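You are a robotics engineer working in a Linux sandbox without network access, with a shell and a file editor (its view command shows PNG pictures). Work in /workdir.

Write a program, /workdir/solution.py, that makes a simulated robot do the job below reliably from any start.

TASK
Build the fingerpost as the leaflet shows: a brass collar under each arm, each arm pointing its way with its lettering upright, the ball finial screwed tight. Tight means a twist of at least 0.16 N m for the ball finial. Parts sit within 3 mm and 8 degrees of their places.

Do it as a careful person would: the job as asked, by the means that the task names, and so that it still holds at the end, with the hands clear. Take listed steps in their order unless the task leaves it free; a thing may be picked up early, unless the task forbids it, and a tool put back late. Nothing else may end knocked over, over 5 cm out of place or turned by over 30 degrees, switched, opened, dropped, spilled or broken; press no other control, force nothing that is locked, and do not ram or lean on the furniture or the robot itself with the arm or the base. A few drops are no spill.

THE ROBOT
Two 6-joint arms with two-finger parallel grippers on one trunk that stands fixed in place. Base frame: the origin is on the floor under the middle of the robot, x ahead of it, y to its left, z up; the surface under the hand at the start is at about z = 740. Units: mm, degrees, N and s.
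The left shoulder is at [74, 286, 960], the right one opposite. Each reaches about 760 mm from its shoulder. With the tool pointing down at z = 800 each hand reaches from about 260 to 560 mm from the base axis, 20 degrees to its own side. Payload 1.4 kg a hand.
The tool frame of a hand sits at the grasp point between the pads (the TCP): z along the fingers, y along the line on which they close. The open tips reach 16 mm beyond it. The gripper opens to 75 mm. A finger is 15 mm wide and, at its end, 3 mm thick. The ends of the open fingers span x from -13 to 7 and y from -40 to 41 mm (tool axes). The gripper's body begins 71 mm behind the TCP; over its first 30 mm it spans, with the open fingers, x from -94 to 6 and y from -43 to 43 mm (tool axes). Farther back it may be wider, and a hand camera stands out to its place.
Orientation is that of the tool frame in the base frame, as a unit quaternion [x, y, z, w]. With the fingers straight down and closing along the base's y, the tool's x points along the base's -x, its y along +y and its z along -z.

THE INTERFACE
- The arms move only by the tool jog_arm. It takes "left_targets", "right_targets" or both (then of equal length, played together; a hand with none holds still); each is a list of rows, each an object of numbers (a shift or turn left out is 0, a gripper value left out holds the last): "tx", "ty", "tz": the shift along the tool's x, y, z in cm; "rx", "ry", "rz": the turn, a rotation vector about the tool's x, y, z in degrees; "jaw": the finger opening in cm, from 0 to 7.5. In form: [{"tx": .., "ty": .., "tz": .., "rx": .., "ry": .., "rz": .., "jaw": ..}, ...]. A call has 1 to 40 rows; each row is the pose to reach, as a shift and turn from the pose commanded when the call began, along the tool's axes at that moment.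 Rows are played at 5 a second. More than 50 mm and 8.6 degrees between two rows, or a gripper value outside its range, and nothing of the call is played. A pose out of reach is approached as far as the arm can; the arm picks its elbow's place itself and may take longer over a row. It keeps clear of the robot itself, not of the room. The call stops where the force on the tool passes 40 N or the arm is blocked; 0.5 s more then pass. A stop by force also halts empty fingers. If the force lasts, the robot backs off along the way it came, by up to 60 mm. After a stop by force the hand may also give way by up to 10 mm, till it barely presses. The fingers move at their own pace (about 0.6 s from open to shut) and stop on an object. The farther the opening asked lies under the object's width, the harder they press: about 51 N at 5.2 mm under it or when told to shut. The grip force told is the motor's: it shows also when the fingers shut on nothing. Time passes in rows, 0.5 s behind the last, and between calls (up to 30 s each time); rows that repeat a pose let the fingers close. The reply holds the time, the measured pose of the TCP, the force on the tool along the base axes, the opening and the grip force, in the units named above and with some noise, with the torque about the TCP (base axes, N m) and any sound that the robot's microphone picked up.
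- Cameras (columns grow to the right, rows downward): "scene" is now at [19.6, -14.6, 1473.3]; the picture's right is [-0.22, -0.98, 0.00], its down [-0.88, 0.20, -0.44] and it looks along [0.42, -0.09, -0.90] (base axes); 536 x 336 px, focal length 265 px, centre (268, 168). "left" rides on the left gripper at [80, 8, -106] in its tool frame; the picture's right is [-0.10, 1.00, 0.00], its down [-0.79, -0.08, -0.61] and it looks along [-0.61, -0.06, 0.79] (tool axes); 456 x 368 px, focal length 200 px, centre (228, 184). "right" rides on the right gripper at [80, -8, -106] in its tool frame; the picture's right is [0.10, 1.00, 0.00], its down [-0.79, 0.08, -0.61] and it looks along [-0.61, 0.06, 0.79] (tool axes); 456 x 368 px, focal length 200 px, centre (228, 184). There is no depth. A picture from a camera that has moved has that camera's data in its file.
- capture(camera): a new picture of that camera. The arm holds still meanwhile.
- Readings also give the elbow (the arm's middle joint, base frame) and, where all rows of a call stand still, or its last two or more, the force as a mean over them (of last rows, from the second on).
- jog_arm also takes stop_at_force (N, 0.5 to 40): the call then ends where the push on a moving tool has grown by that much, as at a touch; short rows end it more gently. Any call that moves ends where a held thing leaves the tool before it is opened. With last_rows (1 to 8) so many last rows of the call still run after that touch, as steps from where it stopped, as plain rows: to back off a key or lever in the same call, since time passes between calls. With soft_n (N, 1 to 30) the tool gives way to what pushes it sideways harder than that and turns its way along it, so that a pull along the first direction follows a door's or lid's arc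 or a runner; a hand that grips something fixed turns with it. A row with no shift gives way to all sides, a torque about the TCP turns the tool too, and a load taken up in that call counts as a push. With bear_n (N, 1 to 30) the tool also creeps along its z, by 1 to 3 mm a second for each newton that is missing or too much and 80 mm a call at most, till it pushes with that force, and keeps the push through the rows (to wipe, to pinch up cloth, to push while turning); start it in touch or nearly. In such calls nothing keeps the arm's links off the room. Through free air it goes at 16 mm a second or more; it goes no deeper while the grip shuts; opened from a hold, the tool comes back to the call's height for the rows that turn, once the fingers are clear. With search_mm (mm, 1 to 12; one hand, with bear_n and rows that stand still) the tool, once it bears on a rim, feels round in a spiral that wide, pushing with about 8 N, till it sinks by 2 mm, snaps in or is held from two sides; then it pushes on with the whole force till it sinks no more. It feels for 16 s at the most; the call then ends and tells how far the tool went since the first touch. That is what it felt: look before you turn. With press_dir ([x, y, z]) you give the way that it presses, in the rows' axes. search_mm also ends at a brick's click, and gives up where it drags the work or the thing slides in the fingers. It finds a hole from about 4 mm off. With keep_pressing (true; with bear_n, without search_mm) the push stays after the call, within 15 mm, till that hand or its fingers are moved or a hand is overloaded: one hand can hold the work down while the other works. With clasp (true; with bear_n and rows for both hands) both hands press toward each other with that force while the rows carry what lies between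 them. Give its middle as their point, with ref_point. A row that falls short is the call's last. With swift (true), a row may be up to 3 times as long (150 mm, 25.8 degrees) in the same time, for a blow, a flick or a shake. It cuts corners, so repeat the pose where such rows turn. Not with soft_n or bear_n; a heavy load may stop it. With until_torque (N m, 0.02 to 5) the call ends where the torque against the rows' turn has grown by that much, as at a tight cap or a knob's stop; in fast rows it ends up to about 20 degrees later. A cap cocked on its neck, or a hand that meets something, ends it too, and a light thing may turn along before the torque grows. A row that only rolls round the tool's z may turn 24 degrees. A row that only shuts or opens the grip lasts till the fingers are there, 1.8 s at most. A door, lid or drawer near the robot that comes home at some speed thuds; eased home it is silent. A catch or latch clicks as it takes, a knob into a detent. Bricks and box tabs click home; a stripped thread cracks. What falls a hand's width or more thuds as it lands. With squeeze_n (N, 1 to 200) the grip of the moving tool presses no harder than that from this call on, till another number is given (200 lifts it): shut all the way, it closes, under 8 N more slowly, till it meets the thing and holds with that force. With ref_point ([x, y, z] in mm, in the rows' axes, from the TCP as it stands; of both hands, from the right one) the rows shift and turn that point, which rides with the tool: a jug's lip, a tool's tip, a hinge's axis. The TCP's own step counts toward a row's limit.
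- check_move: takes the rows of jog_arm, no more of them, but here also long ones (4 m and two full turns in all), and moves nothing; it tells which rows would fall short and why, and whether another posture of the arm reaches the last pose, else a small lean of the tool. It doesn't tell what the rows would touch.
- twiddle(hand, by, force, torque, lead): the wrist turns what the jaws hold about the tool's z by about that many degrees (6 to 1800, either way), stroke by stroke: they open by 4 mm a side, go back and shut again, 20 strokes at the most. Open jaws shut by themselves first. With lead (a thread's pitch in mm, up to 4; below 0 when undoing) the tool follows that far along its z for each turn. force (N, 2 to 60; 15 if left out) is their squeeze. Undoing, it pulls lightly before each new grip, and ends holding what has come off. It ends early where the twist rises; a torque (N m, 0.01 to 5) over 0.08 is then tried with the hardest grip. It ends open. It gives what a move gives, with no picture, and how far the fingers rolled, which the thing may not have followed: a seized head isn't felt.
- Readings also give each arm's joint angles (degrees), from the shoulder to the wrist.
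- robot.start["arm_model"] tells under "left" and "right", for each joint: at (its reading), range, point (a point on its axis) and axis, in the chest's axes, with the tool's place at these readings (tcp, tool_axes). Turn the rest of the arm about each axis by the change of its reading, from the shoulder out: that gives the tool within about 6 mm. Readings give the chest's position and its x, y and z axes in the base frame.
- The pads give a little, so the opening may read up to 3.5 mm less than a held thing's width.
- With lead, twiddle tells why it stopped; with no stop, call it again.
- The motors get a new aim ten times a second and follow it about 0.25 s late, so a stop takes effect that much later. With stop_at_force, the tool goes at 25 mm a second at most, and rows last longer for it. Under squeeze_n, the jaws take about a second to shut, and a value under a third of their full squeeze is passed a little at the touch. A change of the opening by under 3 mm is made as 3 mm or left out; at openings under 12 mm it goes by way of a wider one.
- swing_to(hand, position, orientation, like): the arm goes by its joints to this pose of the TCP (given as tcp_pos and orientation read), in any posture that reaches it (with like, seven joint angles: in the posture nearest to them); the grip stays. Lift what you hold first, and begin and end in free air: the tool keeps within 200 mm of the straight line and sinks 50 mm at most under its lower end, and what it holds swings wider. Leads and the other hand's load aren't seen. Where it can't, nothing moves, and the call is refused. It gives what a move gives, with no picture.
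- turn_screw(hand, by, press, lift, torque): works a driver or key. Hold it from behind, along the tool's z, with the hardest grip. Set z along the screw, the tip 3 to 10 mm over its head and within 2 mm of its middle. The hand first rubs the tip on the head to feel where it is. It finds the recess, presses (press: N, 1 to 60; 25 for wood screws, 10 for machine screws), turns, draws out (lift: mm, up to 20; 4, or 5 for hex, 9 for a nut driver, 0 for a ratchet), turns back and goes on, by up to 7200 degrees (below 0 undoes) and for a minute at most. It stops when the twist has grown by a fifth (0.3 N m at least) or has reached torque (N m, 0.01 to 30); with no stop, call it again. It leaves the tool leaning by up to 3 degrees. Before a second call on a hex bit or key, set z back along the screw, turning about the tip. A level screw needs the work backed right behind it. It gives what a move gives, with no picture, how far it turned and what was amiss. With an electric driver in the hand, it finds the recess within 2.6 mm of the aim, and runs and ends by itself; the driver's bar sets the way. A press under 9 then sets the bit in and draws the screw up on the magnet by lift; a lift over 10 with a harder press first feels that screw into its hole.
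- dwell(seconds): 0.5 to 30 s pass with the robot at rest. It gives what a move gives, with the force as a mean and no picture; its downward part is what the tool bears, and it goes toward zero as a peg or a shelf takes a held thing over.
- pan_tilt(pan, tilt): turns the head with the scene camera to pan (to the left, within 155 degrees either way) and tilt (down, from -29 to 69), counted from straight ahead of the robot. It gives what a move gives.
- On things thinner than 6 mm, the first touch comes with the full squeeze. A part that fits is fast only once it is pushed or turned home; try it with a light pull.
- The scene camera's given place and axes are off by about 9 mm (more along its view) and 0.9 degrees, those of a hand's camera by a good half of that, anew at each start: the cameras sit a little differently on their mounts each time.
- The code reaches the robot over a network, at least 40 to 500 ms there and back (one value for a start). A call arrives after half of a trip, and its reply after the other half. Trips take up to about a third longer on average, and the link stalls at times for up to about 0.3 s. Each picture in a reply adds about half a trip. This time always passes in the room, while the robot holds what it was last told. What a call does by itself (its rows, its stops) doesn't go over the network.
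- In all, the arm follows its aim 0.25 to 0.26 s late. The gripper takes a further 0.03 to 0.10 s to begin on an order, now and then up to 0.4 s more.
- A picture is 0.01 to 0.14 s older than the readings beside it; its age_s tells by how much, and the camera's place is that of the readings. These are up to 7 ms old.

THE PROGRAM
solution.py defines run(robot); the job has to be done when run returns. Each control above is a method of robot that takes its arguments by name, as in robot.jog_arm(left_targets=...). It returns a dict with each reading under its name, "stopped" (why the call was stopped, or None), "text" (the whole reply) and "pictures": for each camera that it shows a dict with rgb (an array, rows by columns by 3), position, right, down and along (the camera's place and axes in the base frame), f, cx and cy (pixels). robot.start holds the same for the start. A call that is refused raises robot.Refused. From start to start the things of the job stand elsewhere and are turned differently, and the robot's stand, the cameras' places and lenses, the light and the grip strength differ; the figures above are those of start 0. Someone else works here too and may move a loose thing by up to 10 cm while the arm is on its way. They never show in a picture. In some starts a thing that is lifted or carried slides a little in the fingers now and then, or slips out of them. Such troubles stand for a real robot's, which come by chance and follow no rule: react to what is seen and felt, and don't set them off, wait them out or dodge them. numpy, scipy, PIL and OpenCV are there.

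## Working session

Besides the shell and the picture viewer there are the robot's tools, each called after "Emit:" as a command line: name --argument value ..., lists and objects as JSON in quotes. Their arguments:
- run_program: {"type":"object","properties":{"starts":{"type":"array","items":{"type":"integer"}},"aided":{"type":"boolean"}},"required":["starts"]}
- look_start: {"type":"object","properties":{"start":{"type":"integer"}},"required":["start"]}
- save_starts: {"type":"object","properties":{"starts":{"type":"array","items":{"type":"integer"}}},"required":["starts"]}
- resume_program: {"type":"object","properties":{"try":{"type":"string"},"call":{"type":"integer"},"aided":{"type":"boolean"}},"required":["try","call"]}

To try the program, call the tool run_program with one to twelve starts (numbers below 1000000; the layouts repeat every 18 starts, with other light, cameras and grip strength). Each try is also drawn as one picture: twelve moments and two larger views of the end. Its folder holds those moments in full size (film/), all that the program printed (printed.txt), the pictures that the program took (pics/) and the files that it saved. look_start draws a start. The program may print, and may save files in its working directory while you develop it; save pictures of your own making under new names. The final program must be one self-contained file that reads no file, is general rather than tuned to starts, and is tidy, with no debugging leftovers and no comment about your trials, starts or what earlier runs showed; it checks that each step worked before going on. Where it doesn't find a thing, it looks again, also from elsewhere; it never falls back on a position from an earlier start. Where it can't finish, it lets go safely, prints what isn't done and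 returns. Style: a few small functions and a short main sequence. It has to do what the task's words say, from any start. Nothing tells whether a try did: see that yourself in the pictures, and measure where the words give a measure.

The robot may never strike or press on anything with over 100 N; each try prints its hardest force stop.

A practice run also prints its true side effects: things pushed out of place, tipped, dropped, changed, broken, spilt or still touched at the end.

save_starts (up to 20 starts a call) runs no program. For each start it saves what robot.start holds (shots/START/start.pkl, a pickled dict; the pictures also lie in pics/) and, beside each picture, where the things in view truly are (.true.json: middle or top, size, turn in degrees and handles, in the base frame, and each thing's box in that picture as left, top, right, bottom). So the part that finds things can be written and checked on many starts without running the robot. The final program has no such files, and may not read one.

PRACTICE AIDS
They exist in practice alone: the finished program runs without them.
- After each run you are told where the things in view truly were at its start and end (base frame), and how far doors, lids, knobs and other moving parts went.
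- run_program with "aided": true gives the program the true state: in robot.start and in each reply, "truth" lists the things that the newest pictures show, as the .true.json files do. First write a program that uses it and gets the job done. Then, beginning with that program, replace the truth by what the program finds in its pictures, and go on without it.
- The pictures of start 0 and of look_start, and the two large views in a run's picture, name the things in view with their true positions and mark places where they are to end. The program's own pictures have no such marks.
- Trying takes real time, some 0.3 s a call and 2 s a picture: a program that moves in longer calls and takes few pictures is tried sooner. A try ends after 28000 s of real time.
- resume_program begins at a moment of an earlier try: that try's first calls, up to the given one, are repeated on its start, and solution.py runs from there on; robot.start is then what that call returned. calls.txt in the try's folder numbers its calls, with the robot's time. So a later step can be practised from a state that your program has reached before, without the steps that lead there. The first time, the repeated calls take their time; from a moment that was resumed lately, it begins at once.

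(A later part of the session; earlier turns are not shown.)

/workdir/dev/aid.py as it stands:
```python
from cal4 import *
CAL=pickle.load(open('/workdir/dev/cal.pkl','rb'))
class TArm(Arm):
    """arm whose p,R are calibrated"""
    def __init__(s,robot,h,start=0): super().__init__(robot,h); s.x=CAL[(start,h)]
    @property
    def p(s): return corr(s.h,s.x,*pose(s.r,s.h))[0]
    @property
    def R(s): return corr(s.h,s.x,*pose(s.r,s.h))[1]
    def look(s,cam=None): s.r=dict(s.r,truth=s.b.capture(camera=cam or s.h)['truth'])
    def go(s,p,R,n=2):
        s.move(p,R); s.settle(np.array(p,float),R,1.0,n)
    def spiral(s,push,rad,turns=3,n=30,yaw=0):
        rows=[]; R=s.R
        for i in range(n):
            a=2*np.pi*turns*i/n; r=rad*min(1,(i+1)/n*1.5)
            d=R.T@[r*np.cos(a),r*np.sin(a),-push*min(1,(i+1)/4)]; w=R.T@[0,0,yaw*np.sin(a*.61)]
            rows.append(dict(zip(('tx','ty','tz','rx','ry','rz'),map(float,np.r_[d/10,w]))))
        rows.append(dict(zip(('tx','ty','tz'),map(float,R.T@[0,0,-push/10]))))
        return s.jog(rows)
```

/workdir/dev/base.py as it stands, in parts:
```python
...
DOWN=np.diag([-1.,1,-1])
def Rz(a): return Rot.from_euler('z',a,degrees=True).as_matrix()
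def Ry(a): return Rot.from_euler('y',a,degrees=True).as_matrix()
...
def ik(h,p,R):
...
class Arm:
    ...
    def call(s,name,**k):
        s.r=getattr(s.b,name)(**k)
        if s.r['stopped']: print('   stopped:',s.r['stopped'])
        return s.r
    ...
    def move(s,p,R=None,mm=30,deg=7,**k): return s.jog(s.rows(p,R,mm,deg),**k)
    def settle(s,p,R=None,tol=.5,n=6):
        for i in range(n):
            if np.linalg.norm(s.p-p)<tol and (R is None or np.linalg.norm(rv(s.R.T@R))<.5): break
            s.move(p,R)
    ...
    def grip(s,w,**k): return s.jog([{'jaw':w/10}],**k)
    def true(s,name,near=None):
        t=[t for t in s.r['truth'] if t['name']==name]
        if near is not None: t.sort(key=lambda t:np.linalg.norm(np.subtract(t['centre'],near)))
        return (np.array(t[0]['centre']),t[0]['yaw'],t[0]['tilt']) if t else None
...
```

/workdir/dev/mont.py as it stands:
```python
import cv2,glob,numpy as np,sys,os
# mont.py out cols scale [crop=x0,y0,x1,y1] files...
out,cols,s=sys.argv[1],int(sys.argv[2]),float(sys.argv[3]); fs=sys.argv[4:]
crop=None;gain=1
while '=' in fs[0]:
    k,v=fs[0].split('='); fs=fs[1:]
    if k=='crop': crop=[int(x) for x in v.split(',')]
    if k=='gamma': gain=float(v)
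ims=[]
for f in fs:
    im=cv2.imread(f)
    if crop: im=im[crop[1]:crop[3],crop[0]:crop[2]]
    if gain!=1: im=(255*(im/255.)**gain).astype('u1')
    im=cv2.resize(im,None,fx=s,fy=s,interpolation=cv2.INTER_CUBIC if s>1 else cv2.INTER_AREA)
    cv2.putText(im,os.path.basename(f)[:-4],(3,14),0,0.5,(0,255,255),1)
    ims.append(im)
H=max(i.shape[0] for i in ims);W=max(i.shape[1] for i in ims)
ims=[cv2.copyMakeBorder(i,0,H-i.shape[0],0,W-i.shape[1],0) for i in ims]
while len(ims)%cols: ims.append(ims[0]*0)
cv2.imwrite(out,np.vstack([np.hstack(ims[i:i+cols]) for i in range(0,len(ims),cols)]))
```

Emit:
resume_program --try "runs/007_start0" --call 146 --aided true

```text
start 0: the program ran to its end; ended at 186 s after 30 calls; force stops 0; side effects: fp post is still touched; picture: runs/008_start0/film.png
truly, at the start (base frame, mm): iron signpost foot middle [417.0, -120.0, 762.0], turned 105.0 degrees; square post middle [388.0, -340.0, 758.0], turned 90.0 degrees; brass collar middle [491.0, -276.0, 746.0], turned 131.0 degrees; blue sign arm middle [436.0, 268.0, 757.0], turned -94.0 degrees; brass collar middle [298.0, -470.0, 750.0], turned 90.0 degrees; yellow sign arm middle [263.0, 279.0, 757.0], turned -94.0 degrees; brass collar middle [388.0, -410.0, 750.0], turned 90.0 degrees; green sign arm middle [646.0, 355.0, 753.0], turned 60.0 degrees; brass collar middle [388.0, -470.0, 750.0], turned 90.0 degrees; red sign arm middle [321.0, 275.0, 757.0], turned -94.0 degrees; brass collar middle [495.0, -374.0, 750.0], turned -175.0 degrees; white sign arm middle [379.0, 271.0, 757.0], turned -94.0 degrees; ball finial middle [514.0, -483.0, 759.0], turned 48.0 degrees; collar tray middle [388.0, -405.0, 746.0], turned -90.0 degrees; sign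 arm tray middle [379.0, 270.0, 746.0], turned -94.0 degrees; fingerpost leaflet middle [701.0, -101.0, 873.0], turned -98.0 degrees
truly, at the end (base frame, mm): iron signpost foot middle [369.0, -1.0, 762.0], turned 152.0 degrees; square post middle [370.0, 4.0, 869.0], turned 152.0 degrees; brass collar middle [491.0, -276.0, 746.0], turned 131.0 degrees; blue sign arm middle [436.0, 268.0, 757.0], turned -94.0 degrees; brass collar middle [298.0, -470.0, 750.0], turned 90.0 degrees; yellow sign arm middle [263.0, 279.0, 757.0], turned -94.0 degrees; brass collar middle [388.0, -410.0, 750.0], turned 90.0 degrees; green sign arm middle [646.0, 355.0, 753.0], turned 60.0 degrees; brass collar middle [388.0, -470.0, 750.0], turned 90.0 degrees; red sign arm middle [321.0, 275.0, 757.0], turned -94.0 degrees; brass collar middle [495.0, -374.0, 750.0], turned -175.0 degrees; white sign arm middle [379.0, 271.0, 757.0], turned -94.0 degrees; ball finial middle [514.0, -483.0, 759.0], turned 48.0 degrees; sign arm tray middle [379.0, 270.0, 746.0], turned -94.0 degrees; fingerpost leaflet middle [701.0, -101.0, 873.0], turned -98.0 degrees; collar tray middle [388.0, -405.0, 746.0], turned -90.0 degrees
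[367.7  -0.9 908.1] [ 0.  -0.2  0.1] (array([373.,   8., 934.]), 151.0, 2)
[362.7 -10.4 880.1] (array([368.,  -1., 906.]), 151.0, 2)
[362.8 -10.4 880.9] (array([368.,  -1., 907.]), 151.0, 3)
[363.7  -9.9 881.2] (array([369.,   0., 907.]), 151.0, 2)
down [364.5 -10.2 876.4] [-1.2 -0.1  1.6] (array([369.,   0., 902.]), 151.0, 3) []
down [365.1  -8.9 872.8] [-0.3 -0.5  3.9] (array([370.,   1., 899.]), 151.0, 2) []
down [365.2  -7.5 870.7] [ 0.  -0.6  2.6] (array([370.,   2., 897.]), 152.0, 2) []
down [364.7  -7.3 865.2] [-1.2 -0.5  3.5] (array([370.,   2., 892.]), 152.0, 2) []
spiral [364.   -8.2 861.9] [0.8 0.9 0.2] (array([369.,   1., 888.]), 152.0, 1) (array([369.,  -1., 762.]), 151.0, 0) []
down [364.1  -7.7 852.6] [0.1 0.5 2. ] (array([369.,   2., 879.]), 152.0, 1) []
down [363.4  -7.4 842.8] [ 0.2 -0.3  1.4] (array([370.,   2., 869.]), 152.0, 1) []
down [362.9  -7.1 841.9] [-3.7 -5.2  8.3] (array([369.,   1., 869.]), 152.0, 1) []
down [363.8  -5.9 840.9] [-5.4 -7.3 10.4] (array([370.,   3., 869.]), 152.0, 2) []
down [363.7  -5.4 840. ] [ -8.1 -10.3  12.9] (array([370.,   4., 869.]), 152.0, 3) []
down [363.8  -4.8 839.4] [-10.  -11.5  13.9] (array([370.,   4., 869.]), 152.0, 3) []
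```

```bash
cd /workdir; f=($(ls runs/008_start0/pics/*.png)); python dev/mont.py dev/v.png 3 1.1 gamma=0.6 ${f[@]: -6}; tail -1 runs/008_start0/calls.txt
```

```text
176 186.0 s capture
```

View /workdir/dev/v.png

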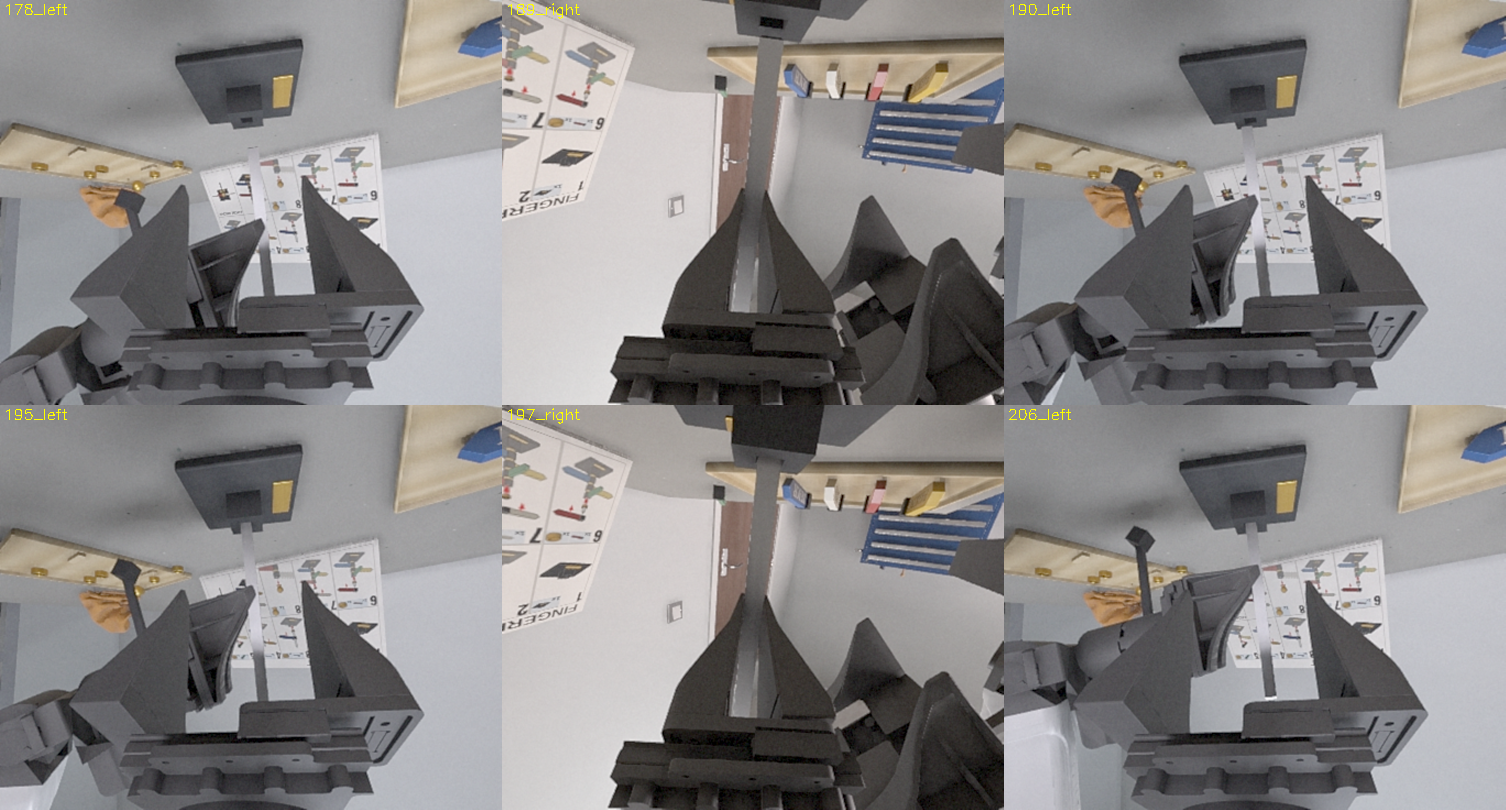

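```bash
cd /workdir; cat >> dev/aid.py <<'E'
def snd(A): return [l for l in A.r['text'].split('\n') if not l.startswith(('left','right','time','chest','head'))]
E
cat > solution.py <<'E'
import sys; sys.path.insert(0,'/workdir/dev')
from aid import *
def run(robot):
    L,A=TArm(robot,'left'),TArm(robot,'right'); N='square post'; C='brass collar'; F='iron signpost foot'
    A.call('dwell',seconds=.5); L.r=A.r
    A.move(A.p+[0,0,35]); print(A.F,A.true(N)); A.grip(50); print(A.p,A.true(N),snd(A))
    A.move(A.p-A.R[:,2]*80); A.look('left'); A.move(A.p+[0,-60,60]); print(A.true(N))
    f=np.array([369,-1,974.]); L.r=A.r
    Rl=Rz(-29)@Ry(-75)@DOWN; L.go(f+[0,0,110]-Rz(-29)@[90,0,0],Rl); L.look(); A.r=L.r
    c=np.array([388,-410,750.]); R=Rz(0)@DOWN
    A.go(c+[0,0,130],R); A.grip(45); A.go(c+[0,0,40],R); A.look(); A.go(c+[2,0,12],R,4); print(A.p,A.F); A.look()
    A.grip(0); print(A.w,A.p,A.F,A.true(C,c)); A.move(A.p+[0,0,150],mm=25); A.look(); print(A.p,A.true(C,A.p))
    R=Rz(100)@DOWN; A.go([350,-150,1020],R); A.go(f+[0,0,50],R); A.look()
    A.settle(A.p+f+[2,1,20]-A.true(C,A.p)[0],R,.7,3); A.look(); A.look('left')
    for k in range(5):
        A.move(A.p+[0,0,-5]); print('down',A.p,A.F,A.true(C,A.p),A.true(N),snd(A))
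    A.look(); A.look('left')
    if A.true(C,A.p)[0][2]>975: A.spiral(5,3); print('spiral',A.p,A.F,A.true(C,A.p),A.true(N),snd(A))
    for k in range(4):
        A.move(A.p+[0,0,-10],mm=4); print('down',A.p,A.F,A.true(C,A.p),snd(A))
    A.look('left'); A.grip(45); print(A.true(C,f),snd(A)); A.call('dwell',seconds=1); A.look('left');print(A.true(C,f),snd(A))
    A.move(A.p+[0,0,70]); A.go([330,-300,1000],DOWN)
E
```

```text
(no output)
```

Emit:
resume_program --try "runs/008_start0" --call 176 --aided true

```text
start 0: the program ran to its end; ended at 237 s after 56 calls; force stops 0; side effects: none; picture: runs/009_start0/film.png
truly, at the start (base frame, mm): iron signpost foot middle [417.0, -120.0, 762.0], turned 105.0 degrees; square post middle [388.0, -340.0, 758.0], turned 90.0 degrees; brass collar middle [491.0, -276.0, 746.0], turned 131.0 degrees; blue sign arm middle [436.0, 268.0, 757.0], turned -94.0 degrees; brass collar middle [298.0, -470.0, 750.0], turned 90.0 degrees; yellow sign arm middle [263.0, 279.0, 757.0], turned -94.0 degrees; brass collar middle [388.0, -410.0, 750.0], turned 90.0 degrees; green sign arm middle [646.0, 355.0, 753.0], turned 60.0 degrees; brass collar middle [388.0, -470.0, 750.0], turned 90.0 degrees; red sign arm middle [321.0, 275.0, 757.0], turned -94.0 degrees; brass collar middle [495.0, -374.0, 750.0], turned -175.0 degrees; white sign arm middle [379.0, 271.0, 757.0], turned -94.0 degrees; ball finial middle [514.0, -483.0, 759.0], turned 48.0 degrees; collar tray middle [388.0, -405.0, 746.0], turned -90.0 degrees; sign arm tray middle [379.0, 270.0, 746.0], turned -94.0 degrees; fingerpost leaflet middle [701.0, -101.0, 873.0], turned -98.0 degrees
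truly, at the end (base frame, mm): iron signpost foot middle [369.0, -1.0, 762.0], turned 152.0 degrees; square post middle [370.0, 0.0, 869.0], turned 152.0 degrees; brass collar middle [491.0, -276.0, 746.0], turned 131.0 degrees; brass collar middle [298.0, -470.0, 750.0], turned 90.0 degrees; yellow sign arm middle [263.0, 279.0, 757.0], turned -94.0 degrees; brass collar middle [354.0, -101.0, 746.0], turned -173.0 degrees; green sign arm middle [646.0, 355.0, 753.0], turned 60.0 degrees; brass collar middle [388.0, -470.0, 750.0], turned 90.0 degrees; brass collar middle [495.0, -374.0, 750.0], turned -175.0 degrees; ball finial middle [514.0, -483.0, 759.0], turned 48.0 degrees; collar tray middle [388.0, -405.0, 746.0], turned -90.0 degrees; sign arm tray middle [379.0, 270.0, 746.0], turned -94.0 degrees
[-1.2 -1.4 -3.4] (array([371.,   3., 869.]), 152.0, 2)
[365.3  -7.1 838.9] (array([370.,   0., 869.]), 152.0, 0) []
(array([370.,   0., 869.]), 152.0, 0)
[ 390.9 -409.7  762. ] [-0.6  0.3  1.3]
24.8 [ 390.3 -409.7  761.3] [-1.4  0.5  1.9] (array([ 388., -408.,  750.]), 90.0, 1)
[ 393.4 -408.3  901.9] (array([ 388., -406.,  890.]), 90.0, 1)
down [ 361.6  -93.  1001. ] [1.  0.5 2.3] (array([360., -99., 989.]), -173.0, 3) (array([370.,   0., 869.]), 152.0, 0) []
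down [361.8 -92.8 995.5] [2.5 2.  1.2] (array([360., -99., 983.]), -173.0, 3) (array([370.,   0., 869.]), 152.0, 0) []
down [361.2 -93.4 988.9] [2.1 2.2 1.2] (array([360., -99., 976.]), -173.0, 2) (array([370.,   0., 869.]), 152.0, 0) []
down [361.6 -93.3 984.1] [1.6 2.2 0.9] (array([360., -99., 972.]), -173.0, 2) (array([370.,   0., 869.]), 152.0, 0) []
down [361.5 -92.5 979.3] [3.3 3.  2.1] (array([360., -99., 966.]), -173.0, 2) (array([370.,   0., 869.]), 152.0, 0) []
down [361.4 -93.  969. ] [1.9 0.9 0.7] (array([360., -99., 957.]), -173.0, 2) []
down [361.1 -93.5 959.7] [2.7 1.2 0.3] (array([360., -99., 947.]), -173.0, 2) []
down [361.  -92.2 950.2] [-4.1 -4.3 -2.2] (array([360., -98., 938.]), -173.0, 3) []
down [359.6 -94.5 938.2] [3.  2.6 1.3] (array([ 358., -100.,  926.]), -173.0, 2) []
(array([ 354., -101.,  746.]), -173.0, 0) ['heard: thud']
(array([ 354., -101.,  746.]), -173.0, 0) []
```

```bash
cd /workdir; f=($(ls runs/009_start0/pics/*.png)); python dev/mont.py dev/v.png 3 1.1 gamma=0.7 crop=0,0,456,300 ${f[@]: -9}; tail -1 runs/009_start0/calls.txt
```

```text
232 236.7 s jog_arm
```

View /workdir/dev/v.png

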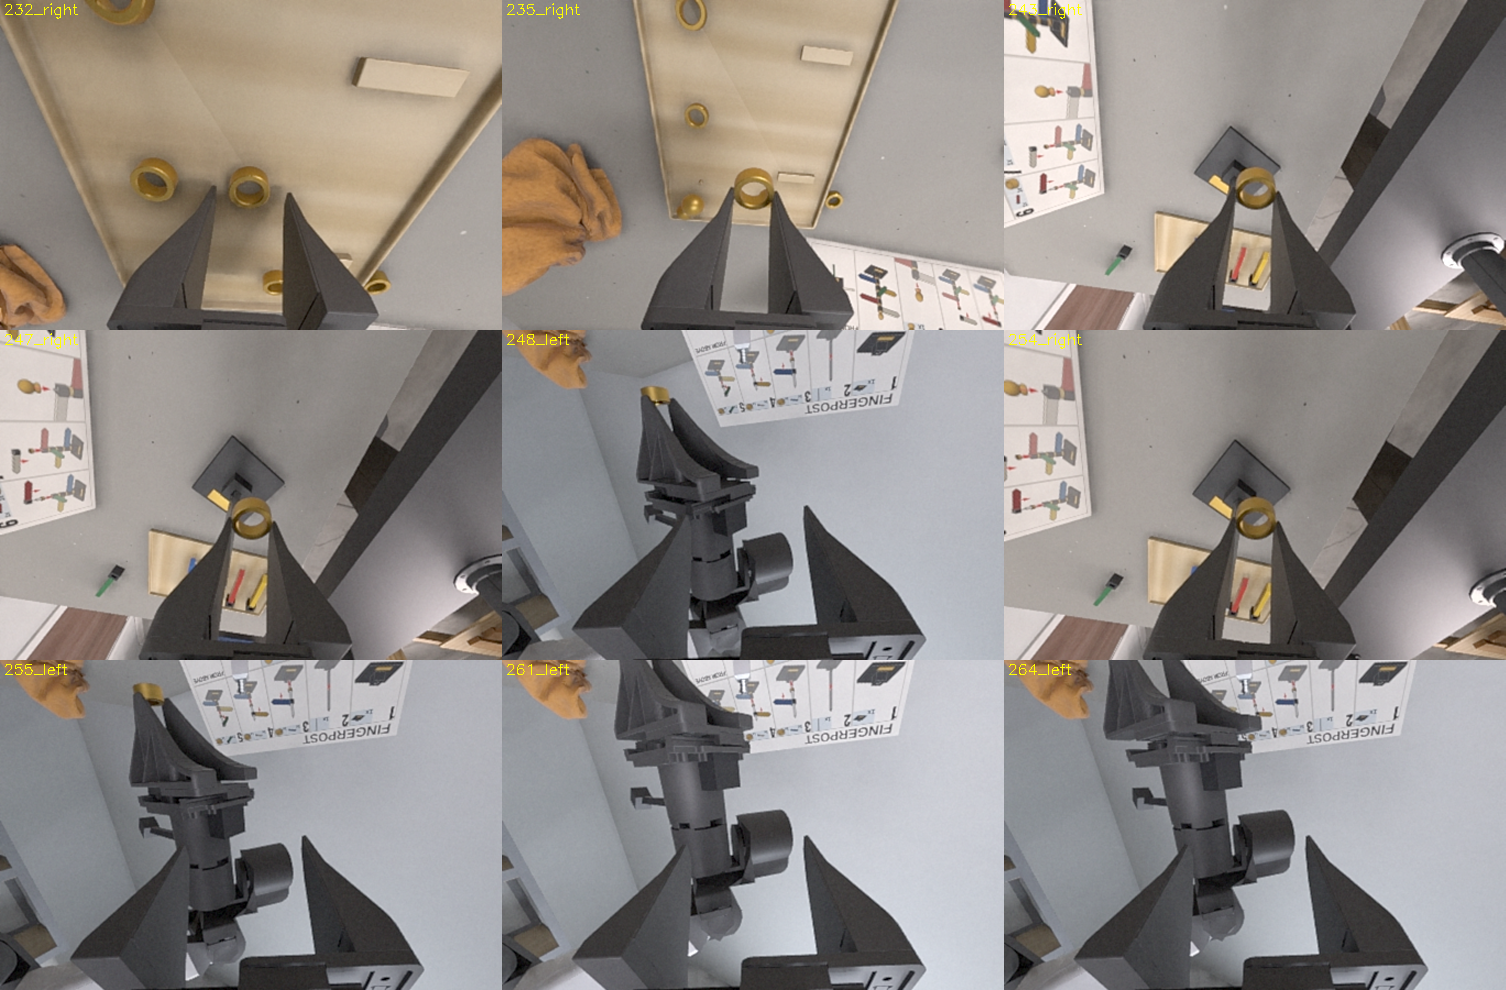

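```bash
cd /workdir/dev; cat > t.py <<'E'
from base import *
print(ik('right',[369,-1,1024],Rz(100)@DOWN), ik('right',[361,-93,1001],Rz(100)@DOWN))
for t in (0,10,20,30,40):
  for z in (760,900,980,1000,1010,1030,1050):
    s=''
    for psi in (0,90):
        ds=[d for d in range(100,800,5) if (k:=ik('left',[60+d,300,z],Rz(psi)@Ry(-t)@DOWN if psi==0 else Ry(-t)@Rz(psi)@DOWN)) and abs(k[0][3])<86 and k[1]<510 and k[0][2]<172]
        s+=f' psi{psi}: {ds[0] if ds else None}-{ds[-1] if ds else None}'
    print('tilt',t,'z',z,s)
E
python t.py
```

```text
None (array([ 40.5,  26.4,  67.1,  86.5,   0. , -59.5]), np.float64(461.4147640112611))
tilt 0 z 760  psi0: 100-480 psi90: 105-525
tilt 0 z 900  psi0: 100-445 psi90: 100-490
tilt 0 z 980  psi0: 100-370 psi90: 115-415
tilt 0 z 1000  psi0: 110-335 psi90: 150-380
tilt 0 z 1010  psi0: 135-315 psi90: 175-355
tilt 0 z 1030  psi0: None-None psi90: None-None
tilt 0 z 1050  psi0: None-None psi90: None-None
tilt 10 z 760  psi0: 110-525 psi90: 145-565
tilt 10 z 900  psi0: 100-490 psi90: 100-535
tilt 10 z 980  psi0: 100-445 psi90: 100-495
tilt 10 z 1000  psi0: 100-425 psi90: 115-475
tilt 10 z 1010  psi0: 100-415 psi90: 125-465
tilt 10 z 1030  psi0: 125-385 psi90: 155-440
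tilt 10 z 1050  psi0: 170-340 psi90: 190-400
tilt 20 z 760  psi0: 150-565 psi90: 190-605
tilt 20 z 900  psi0: 100-535 psi90: 100-580
tilt 20 z 980  psi0: 100-495 psi90: 100-545
tilt 20 z 1000  psi0: 100-485 psi90: 105-535
tilt 20 z 1010  psi0: 100-475 psi90: 110-525
tilt 20 z 1030  psi0: 100-460 psi90: 125-515
tilt 20 z 1050  psi0: 115-445 psi90: 140-500
tilt 30 z 760  psi0: 200-610 psi90: 235-645
tilt 30 z 900  psi0: 100-580 psi90: 100-625
tilt 30 z 980  psi0: 100-545 psi90: 105-590
tilt 30 z 1000  psi0: 100-530 psi90: 110-580
tilt 30 z 1010  psi0: 100-525 psi90: 110-575
tilt 30 z 1030  psi0: 100-510 psi90: 120-565
tilt 30 z 1050  psi0: 100-495 psi90: 130-550
tilt 40 z 760  psi0: 240-650 psi90: 265-680
tilt 40 z 900  psi0: 100-625 psi90: 100-665
tilt 40 z 980  psi0: 100-590 psi90: 120-635
tilt 40 z 1000  psi0: 100-580 psi90: 120-630
tilt 40 z 1010  psi0: 100-575 psi90: 125-625
tilt 40 z 1030  psi0: 100-565 psi90: 130-610
tilt 40 z 1050  psi0: 100-550 psi90: 135-600/workdir/dev/base.py:17: RuntimeWarning: invalid value encountered in arccos
  j2=np.arctan2(a[0],a[1])-np.arccos((264**2+d*d-252.2**2)/(2*264*d))
/workdir/dev/base.py:18: RuntimeWarning: invalid value encountered in arccos
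  bend=np.pi-np.arccos((264**2+252.2**2-d*d)/(2*264*252.2))
```

```bash
cd /workdir; sed -n '177,192p' runs/009_start0/calls.txt | tr '\n' ';'; cat > solution.py <<'E'
import sys; sys.path.insert(0,'/workdir/dev')
from aid import *
def run(robot):
    L,A=TArm(robot,'left'),TArm(robot,'right'); N='square post'; C='brass collar'; F='iron signpost foot'
    A.call('dwell',seconds=.5); L.r=A.r
    f=np.array([370,0,974.]); 
    Rl=Rz(-46)@Ry(-62)@DOWN; L.go(f+[0,0,60]-Rz(-46)@[80,0,0],Rl); L.look(); A.r=L.r
    c=np.array([388,-410,750.]); R=Rz(-10)@Ry(-30)@DOWN; o=R@[-3,0,11]
    A.go(c+[0,0,130],R); A.grip(42); A.go(c+[0,0,40]-o,R); A.look(); A.go(c-o+[0,0,1],R,4); print(A.p,A.F); A.look()
    A.grip(0); print(A.w,A.p,A.F,A.true(C,c)); A.move(A.p+[0,0,150],mm=25); A.look(); print(A.p,A.true(C,A.p))
    R=Rz(44)@Ry(-30)@DOWN; A.go([350,-150,1020],R); A.go(f+[0,0,50],R); A.look()
    A.settle(A.p+f+[2,1,20]-A.true(C,A.p)[0],R,.7,3); A.look(); A.look('left')
    for k in range(5):
        A.move(A.p+[0,0,-5]); print('down',A.p,A.F,A.true(C,A.p),A.true(N),snd(A))
    A.look(); A.look('left')
    if A.true(C,A.p)[0][2]>975: A.spiral(5,3); print('spiral',A.p,A.F,A.true(C,A.p),A.true(N),snd(A))
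    for k in range(4):
        A.move(A.p+[0,0,-10],mm=4); print('down',A.p,A.F,A.true(C,A.p),snd(A))
    A.look('left'); A.grip(45); print(A.true(C,f),snd(A)); A.call('dwell',seconds=1); A.look('left');print(A.true(C,f),snd(A))
    A.move(A.p-A.R[:,2]*90); A.go([300,-300,1000],DOWN)
    B='blue sign arm'; L.r=A.r
    L.go([300,250,950],Rz(0)@Ry(-30)@DOWN); L.look(); c,yaw,_=L.true(B); hub=c-Rz(yaw)@[59,0,0]
    R=Rz(yaw+180)@Ry(-30)@DOWN; o=R@[-3,0,6]
    L.go(hub+[0,0,130],R); L.grip(42); L.go(hub+[0,0,45]-o,R); L.look(); L.go(hub-o+[0,0,2],R,4); print(L.p,L.F); L.look()
    L.grip(0); print(L.w,L.p,L.F,L.true(B)); L.move(L.p+[0,0,150],mm=25); L.look(); print(L.p,L.true(B))
    L.go([330,200,1030],Rz(40)@Ry(-30)@DOWN)
    A.r=L.r; A.go(f+[0,0,60]-Rz(62)@[80,0,0],Rz(62)@Ry(-62)@DOWN); L.r=A.r
    R=Rz(-28)@Ry(-30)@DOWN; L.go(f+[0,0,60],R); L.look()
    H=lambda:(lambda c,y,t:(c-Rz(y)@[59,0,0],y,t))(*L.true(B))
    L.settle(L.p+f+[1,1,28]-H()[0],R,.7,3); L.look(); L.look('right')
    for k in range(5):
        L.move(L.p+[0,0,-5]); print('down',L.p,L.F,H(),L.true(N),snd(L))
    L.look(); L.look('right')
    if H()[0][2]>982: L.spiral(5,3,yaw=3); print('spiral',L.p,L.F,H(),L.true(N),snd(L))
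    for k in range(5):
        L.move(L.p+[0,0,-10],mm=4); print('down',L.p,L.F,H(),snd(L))
    L.look('right'); L.grip(45); print(H(),snd(L)); L.call('dwell',seconds=1); L.look('scene');print(H(),snd(L))
    L.move(L.p-L.R[:,2]*90); L.look()
E
```

```text
177 187.1 s dwell;178 188.0 s jog_arm;179 189.0 s jog_arm;180 190.2 s jog_arm;181 190.2 s capture;182 191.4 s jog_arm;183 193.4 s jog_arm;184 194.1 s jog_arm;185 194.9 s jog_arm;186 195.0 s capture;187 198.4 s jog_arm;188 199.1 s jog_arm;189 199.9 s jog_arm;190 200.8 s jog_arm;191 202.2 s jog_arm;192 202.9 s jog_arm;
```

Emit:
resume_program --try "runs/009_start0" --call 182 --aided true

```text
start 0: the program ran to its end; ended at 290 s after 105 calls; force stops 0; side effects: none; picture: runs/010_start0/film.png
truly, at the start (base frame, mm): iron signpost foot middle [417.0, -120.0, 762.0], turned 105.0 degrees; square post middle [388.0, -340.0, 758.0], turned 90.0 degrees; brass collar middle [491.0, -276.0, 746.0], turned 131.0 degrees; blue sign arm middle [436.0, 268.0, 757.0], turned -94.0 degrees; brass collar middle [298.0, -470.0, 750.0], turned 90.0 degrees; yellow sign arm middle [263.0, 279.0, 757.0], turned -94.0 degrees; brass collar middle [388.0, -410.0, 750.0], turned 90.0 degrees; green sign arm middle [646.0, 355.0, 753.0], turned 60.0 degrees; brass collar middle [388.0, -470.0, 750.0], turned 90.0 degrees; red sign arm middle [321.0, 275.0, 757.0], turned -94.0 degrees; brass collar middle [495.0, -374.0, 750.0], turned -175.0 degrees; white sign arm middle [379.0, 271.0, 757.0], turned -94.0 degrees; ball finial middle [514.0, -483.0, 759.0], turned 48.0 degrees; collar tray middle [388.0, -405.0, 746.0], turned -90.0 degrees; sign arm tray middle [379.0, 270.0, 746.0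], turned -94.0 degrees; fingerpost leaflet middle [701.0, -101.0, 873.0], turned -98.0 degrees
truly, at the end (base frame, mm): iron signpost foot middle [369.0, -1.0, 762.0], turned 152.0 degrees; square post middle [370.0, -1.0, 869.0], turned 152.0 degrees; brass collar middle [491.0, -276.0, 746.0], turned 131.0 degrees; blue sign arm middle [455.0, 296.0, 757.0], turned -92.0 degrees; brass collar middle [298.0, -470.0, 750.0], turned 90.0 degrees; yellow sign arm middle [263.0, 279.0, 757.0], turned -94.0 degrees; brass collar middle [370.0, -1.0, 790.0], turned 140.0 degrees; green sign arm middle [646.0, 355.0, 753.0], turned 60.0 degrees; brass collar middle [388.0, -470.0, 750.0], turned 90.0 degrees; red sign arm middle [321.0, 275.0, 757.0], turned -94.0 degrees; white sign arm middle [379.0, 271.0, 757.0], turned -94.0 degrees; fingerpost leaflet middle [701.0, -101.0, 873.0], turned -98.0 degrees
([370.,   0., 869.]), 152.0, 0) []
down [369.4  -0.9 998.4] [2.1 2.6 0.8] (array([371.,   2., 988.]), 146.0, 1) (array([370.,   0., 869.]), 152.0, 0) []
down [369.   -0.2 993.5] [1.5 2.  1.1] (array([372.,   2., 984.]), 146.0, 1) (array([370.,   0., 869.]), 152.0, 0) []
down [369.6  -1.8 988.9] [1.4 1.2 1.2] (array([371.,   2., 979.]), 146.0, 1) (array([370.,   0., 869.]), 152.0, 0) []
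down [369.6  -1.1 985.6] [2.4 1.5 2.3] (array([372.,   2., 976.]), 146.0, 1) (array([371.,   1., 869.]), 152.0, 1) []
spiral [369.5  -3.1 980.6] [-1.9 -2.1 -1.4] (array([372.,  -1., 971.]), 146.0, 1) (array([371.,  -1., 869.]), 152.0, 1) []
down [369.3  -2.2 972.2] [1.4 0.1 1.2] (array([372.,   0., 962.]), 146.0, 2) []
down [368.4  -2.1 963.6] [4.8 3.6 2. ] (array([372.,   0., 953.]), 146.0, 2) []
down [369.3  -2.  954.2] [ 0.3 -0.1  1.2] (array([373.,   1., 944.]), 146.0, 2) []
down [367.4  -2.5 943.1] [ 1.4 -0.2 -1.3] (array([371.,   0., 933.]), 146.0, 2) []
(array([370.,  -1., 790.]), 140.0, 0) ['heard: thud']
(array([370.,  -1., 790.]), 140.0, 0) []
[440.  321.2 762.2] [0.2 0.9 0.8]
23.5 [439.6 321.4 762.2] [-1.2  0.1 -0.2] (array([437., 268., 757.]), -94.0, 0)
   stopped: stopped in row 6 (left hand): the held thing left the tool; the commanded pose is now the measured one
[445.3 319.7 906.1] (array([455., 296., 757.]), -92.0, 0)
down [ 360.   -59.4 1073.8] [4.  1.5 2.2] (array([457.1, 355. , 757. ]), -92.0, 0) (array([370.,  -1., 869.]), 152.0, 0) []
down [ 360.   -59.7 1071.2] [ 5.9 -2.1  5.2] (array([457.1, 355. , 757. ]), -92.0, 0) (array([370.,  -1., 869.]), 152.0, 0) []
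down [ 360.3  -60.1 1067. ] [ 6.2 -3.3  6.3] (array([457.1, 355. , 757. ]), -92.0, 0) (array([370.,  -1., 869.]), 152.0, 0) []
down [ 360.5  -60.9 1063.4] [ 5.4 -0.7  5.7] (array([457.1, 355. , 757. ]), -92.0, 0) (array([370.,  -1., 869.]), 152.0, 0) []
down [ 360.8  -61.9 1061.9] [ 5.4 -2.1  4.6] (array([457.1, 355. , 757. ]), -92.0, 0) (array([370.,  -1., 869.]), 152.0, 0) []
down [ 361.2  -63.5 1055.8] [ 4.9 -0.4  5. ] (array([457.1, 355. , 757. ]), -92.0, 0) []
down [ 361.7  -65.1 1049.8] [ 4.  -0.8  5.7] (array([457.1, 355. , 757. ]), -92.0, 0) []
down [ 361.2  -64.2 1037.6] [ 3.3 -5.9  5.5] (array([457.1, 355. , 757. ]), -92.0, 0) []
down [ 361.2  -66.4 1033.8] [ 5.6 -1.8  5.9] (array([457.1, 355. , 757. ]), -92.0, 0) []
down [ 361.2  -66.4 1033.5] [2.4 1.1 5.4] (array([457.1, 355. , 757. ]), -92.0, 0) []
(array([457.1, 355. , 757. ]), -92.0, 0) []
(array([457.1, 355. , 757. ]), -92.0, 0) []
```

```bash
cd /workdir; f=($(ls runs/010_start0/pics/*.png)); echo ${#f[@]}; python dev/mont.py dev/v.png 4 0.9 gamma=0.7 crop=0,0,456,300 ${f[2]} ${f[@]:6:4} ${f[@]: -11}; tail -1 runs/010_start0/calls.txt
```

```text
23
287 290.4 s capture
```

View /workdir/dev/v.png

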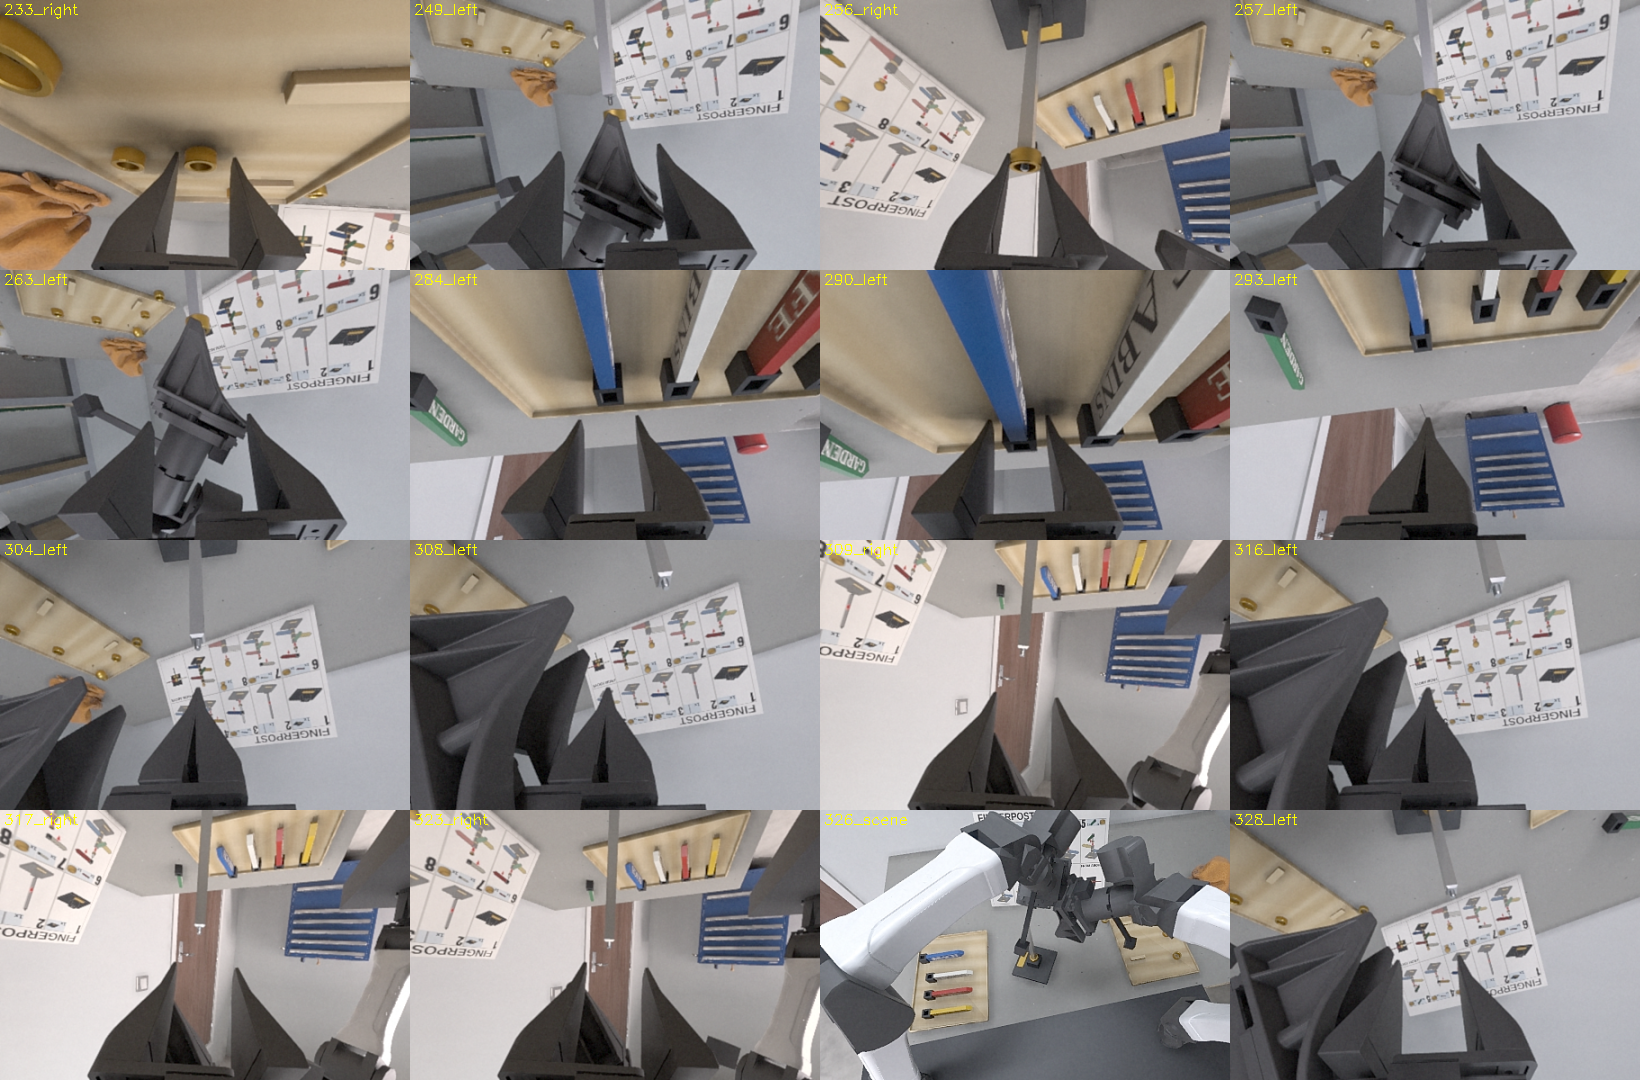

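```bash
cd /workdir; grep -n capture runs/010_start0/calls.txt | tail -16 | cut -d: -f2 | tr '\n' ';'; cat > solution.py <<'E'
import sys; sys.path.insert(0,'/workdir/dev')
from aid import *
def run(robot):
    L,A=TArm(robot,'left'),TArm(robot,'right'); N='square post'; C='brass collar'; F='iron signpost foot'
    L.call('dwell',seconds=.5)
    f=np.array([370,0,974.]); B='blue sign arm'
    for attempt in range(3):
        L.look(); c,yaw,_=L.true(B); hub=c-Rz(yaw)@[59,0,0]
        R=Rz(yaw+180)@Ry(-30)@DOWN; o=R@[-3,0,6]
        L.grip(42); L.go(hub+[0,0,45]-o,R); L.go(hub-o+[0,0,2],R,4); print(L.p,L.F)
        L.grip(0); print(L.w,L.p,L.F,L.true(B))
        for k in range(6):
            L.move(L.p+[0,0,25],mm=25); print(L.p,L.w,L.r['left_finger_force'],L.true(B),snd(L))
        if L.w>15: break
    else: return
    L.look()
    L.go([330,200,1030],Rz(40)@Ry(-30)@DOWN)
    R=Rz(-28)@Ry(-30)@DOWN; L.go(f+[0,0,60],R); L.look()
    if L.w<15: return
    H=lambda:(lambda c,y,t:(c-Rz(y)@[59,0,0],y,t))(*L.true(B))
    L.settle(L.p+f+[1,1,28]-H()[0],R,.7,3); L.look()
    for k in range(5):
        L.move(L.p+[0,0,-5]); print('down',L.p,L.F,H(),L.true(N),snd(L))
    L.look()
    if H()[0][2]>982: L.spiral(5,3,yaw=3); print('spiral',L.p,L.F,H(),L.true(N),snd(L))
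    for k in range(5):
        L.move(L.p+[0,0,-10],mm=4); print('down',L.p,L.F,H(),snd(L))
    L.look(); L.grip(45); print(H(),snd(L)); L.call('dwell',seconds=1); L.look('scene');print(H(),snd(L))
    L.move(L.p-L.R[:,2]*90); L.look()
E
```

```text
219 222.3 s capture;220 222.4 s capture;226 234.0 s capture;229 236.6 s capture;237 245.6 s capture;245 254.1 s capture;251 258.2 s capture;254 261.5 s capture;264 273.9 s capture;268 276.6 s capture;269 276.7 s capture;275 280.6 s capture;276 280.7 s capture;282 286.3 s capture;285 289.1 s capture;287 290.4 s capture;
```

Emit:
resume_program --try "runs/010_start0" --call 245 --aided true

```text
start 0: the program ran to its end; ended at 291 s after 45 calls; force stops 0; side effects: none; picture: runs/011_start0/film.png
truly, at the start (base frame, mm): iron signpost foot middle [417.0, -120.0, 762.0], turned 105.0 degrees; square post middle [388.0, -340.0, 758.0], turned 90.0 degrees; brass collar middle [491.0, -276.0, 746.0], turned 131.0 degrees; blue sign arm middle [436.0, 268.0, 757.0], turned -94.0 degrees; brass collar middle [298.0, -470.0, 750.0], turned 90.0 degrees; yellow sign arm middle [263.0, 279.0, 757.0], turned -94.0 degrees; brass collar middle [388.0, -410.0, 750.0], turned 90.0 degrees; green sign arm middle [646.0, 355.0, 753.0], turned 60.0 degrees; brass collar middle [388.0, -470.0, 750.0], turned 90.0 degrees; red sign arm middle [321.0, 275.0, 757.0], turned -94.0 degrees; brass collar middle [495.0, -374.0, 750.0], turned -175.0 degrees; white sign arm middle [379.0, 271.0, 757.0], turned -94.0 degrees; ball finial middle [514.0, -483.0, 759.0], turned 48.0 degrees; collar tray middle [388.0, -405.0, 746.0], turned -90.0 degrees; sign arm tray middle [379.0, 270.0, 746.0], turned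 -94.0 degrees; fingerpost leaflet middle [701.0, -101.0, 873.0], turned -98.0 degrees
truly, at the end (base frame, mm): iron signpost foot middle [369.0, -1.0, 762.0], turned 152.0 degrees; square post middle [370.0, -1.0, 869.0], turned 152.0 degrees; brass collar middle [491.0, -276.0, 746.0], turned 131.0 degrees; blue sign arm middle [318.0, 28.0, 807.0], turned 152.0 degrees; brass collar middle [298.0, -470.0, 750.0], turned 90.0 degrees; yellow sign arm middle [263.0, 279.0, 757.0], turned -94.0 degrees; brass collar middle [370.0, -1.0, 790.0], turned 140.0 degrees; green sign arm middle [646.0, 355.0, 753.0], turned 60.0 degrees; brass collar middle [388.0, -470.0, 750.0], turned 90.0 degrees; red sign arm middle [321.0, 275.0, 757.0], turned -94.0 degrees; brass collar middle [495.0, -374.0, 750.0], turned -175.0 degrees; white sign arm middle [379.0, 271.0, 757.0], turned -94.0 degrees; ball finial middle [514.0, -483.0, 759.0], turned 48.0 degrees; collar tray middle [388.0, -405.0, 746.0], turned -90.0 degrees; sign arm tray middle [379.0, 270.0, 746.0], turned -94.0 degrees; fingerpost leaflet middle [701.0, -101.0, 873.0], turned -98.0 degrees
[440.4 321.3 762.7] [-2.3  0.   0.2]
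23.5 [441.5 321.5 763.4] [ 0.4 -1.5  1. ] (array([438., 268., 757.]), -95.0, 0)
[437.3 321.8 780.4] 23.5 50.9 (array([434., 268., 773.]), -95.0, 1) []
[440.  320.9 806.3] 23.5 50.5 (array([436., 268., 799.]), -95.0, 0) []
[441.  317.8 831. ] 23.5 51.0 (array([438., 265., 824.]), -94.0, 1) []
[441.2 319.  856.4] 23.5 50.9 (array([438., 265., 850.]), -95.0, 0) []
[441.9 318.4 881.5] 23.5 51.6 (array([438., 265., 875.]), -95.0, 1) []
[443.5 319.2 905.6] 23.5 50.9 (array([440., 265., 899.]), -95.0, 1) []
down [ 367.1    2.9 1007.5] [ 1.9 -1.4  1.6] (array([370.1,  -0.7, 999. ]), 152.0, 1) (array([370.,  -1., 869.]), 152.0, 0) []
down [ 367.     3.2 1001.4] [ 4.9 -5.3  0.8] (array([370.1,  -0.7, 993. ]), 152.0, 1) (array([370.,  -1., 869.]), 152.0, 0) []
down [367.    2.6 997.3] [ 1.1 -1.5  0.5] (array([370.1,  -0.7, 989. ]), 152.0, 1) (array([370.,  -1., 869.]), 152.0, 0) []
down [366.7   2.4 991.9] [ 2.9 -3.5  0.8] (array([370.1,  -0.7, 984. ]), 152.0, 1) (array([370.,  -1., 869.]), 152.0, 0) []
down [366.5   2.6 987.1] [ 1.4 -1.2  0.8] (array([370.1,  -0.7, 979. ]), 152.0, 1) (array([370.,  -1., 869.]), 152.0, 0) []
down [366.2   2.2 977.4] [ 1.7 -1.7  0.2] (array([370.1,  -0.7, 969. ]), 152.0, 1) []
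down [365.7   2.1 968.1] [-1.5  2.4 -2.6] (array([370.1,  -0.7, 960. ]), 152.0, 1) []
down [365.5   1.7 959.8] [-2.7  3.5 -1.6] (array([370.1,  -0.7, 951. ]), 152.0, 1) []
down [365.4   2.8 949.8] [ 0.8 -1.3  0.4] (array([370.1,   0.3, 941. ]), 152.0, 1) []
down [365.7   2.9 941. ] [-0.4 -0.6  0.6] (array([370.1,  -0.7, 932. ]), 152.0, 2) []
(array([370.1,   0.3, 807. ]), 152.0, 2) ['heard: thud']
(array([370.1,   0.3, 807. ]), 152.0, 2) []
```

```bash
cd /workdir; tail -1 runs/011_start0/calls.txt; cat > solution.py <<'E'
import sys; sys.path.insert(0,'/workdir/dev')
from aid import *
def run(robot):
    L,A=TArm(robot,'left'),TArm(robot,'right'); N='square post'; B='ball finial'
    L.call('dwell',seconds=.5); L.go([280,380,1020],Ry(-20)@DOWN); A.r=L.r
    f=np.array([370,-1,974.])
    R=Rz(-42)@Ry(-46)@DOWN; A.go([480,-440,860],R); A.look(); c,yaw,_=A.true(B); ball=c-Rz(yaw-90)@[5,0,-1]; o=R@[-3,0,5]
    A.grip(46); A.go(ball+[0,0,40]-o,R); A.look(); A.go(ball-o,R,4); print(A.p,A.F); A.grip(0); print(A.w,A.p,A.true(B))
    A.move(A.p+[0,0,60]); A.look(); print(A.true(B))
    R=Rz(25)@Ry(36)@DOWN; o=R@[-3,0,5]; s=np.array([310,-190,766.])
    A.go([400,-300,850],Rz(0)@DOWN); A.go(s-o+[0,0,25],R); A.look(); print(A.p,A.true(B),ik('right',A.p,A.R))
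    for k in range(5): A.move(A.p+[0,0,-6]); print(A.p,A.F,A.true(B))
    A.grip(46); print(A.true(B)); A.move(A.p+[0,0,70]); R=Rz(25)@Ry(-30)@DOWN; A.go(s+[0,0,70],R); A.look(); c,_,t=A.true(B)
    if t>5: return
    o=R@[-3,0,3]; ball=c+[0,0,5]; A.go(ball-o+[0,0,30],R); A.look(); A.go(ball-o,R,4); A.grip(0); print(A.w,A.p,A.true(B))
    A.go([310,-150,1030],R); R=Rz(80)@Ry(-30)@DOWN; A.go(f+[0,0,65],R); A.look(); print(A.true(B))
    A.settle(A.p+f+[0,0,10+21+5]-A.true(B)[0],R,.7,4); A.look()
    for k in range(6):
        A.move(A.p+[0,0,-4]); print('down',A.p,A.F,A.true(B),A.true(N),snd(A))
    A.look()
E
```

```text
290 290.8 s capture
```

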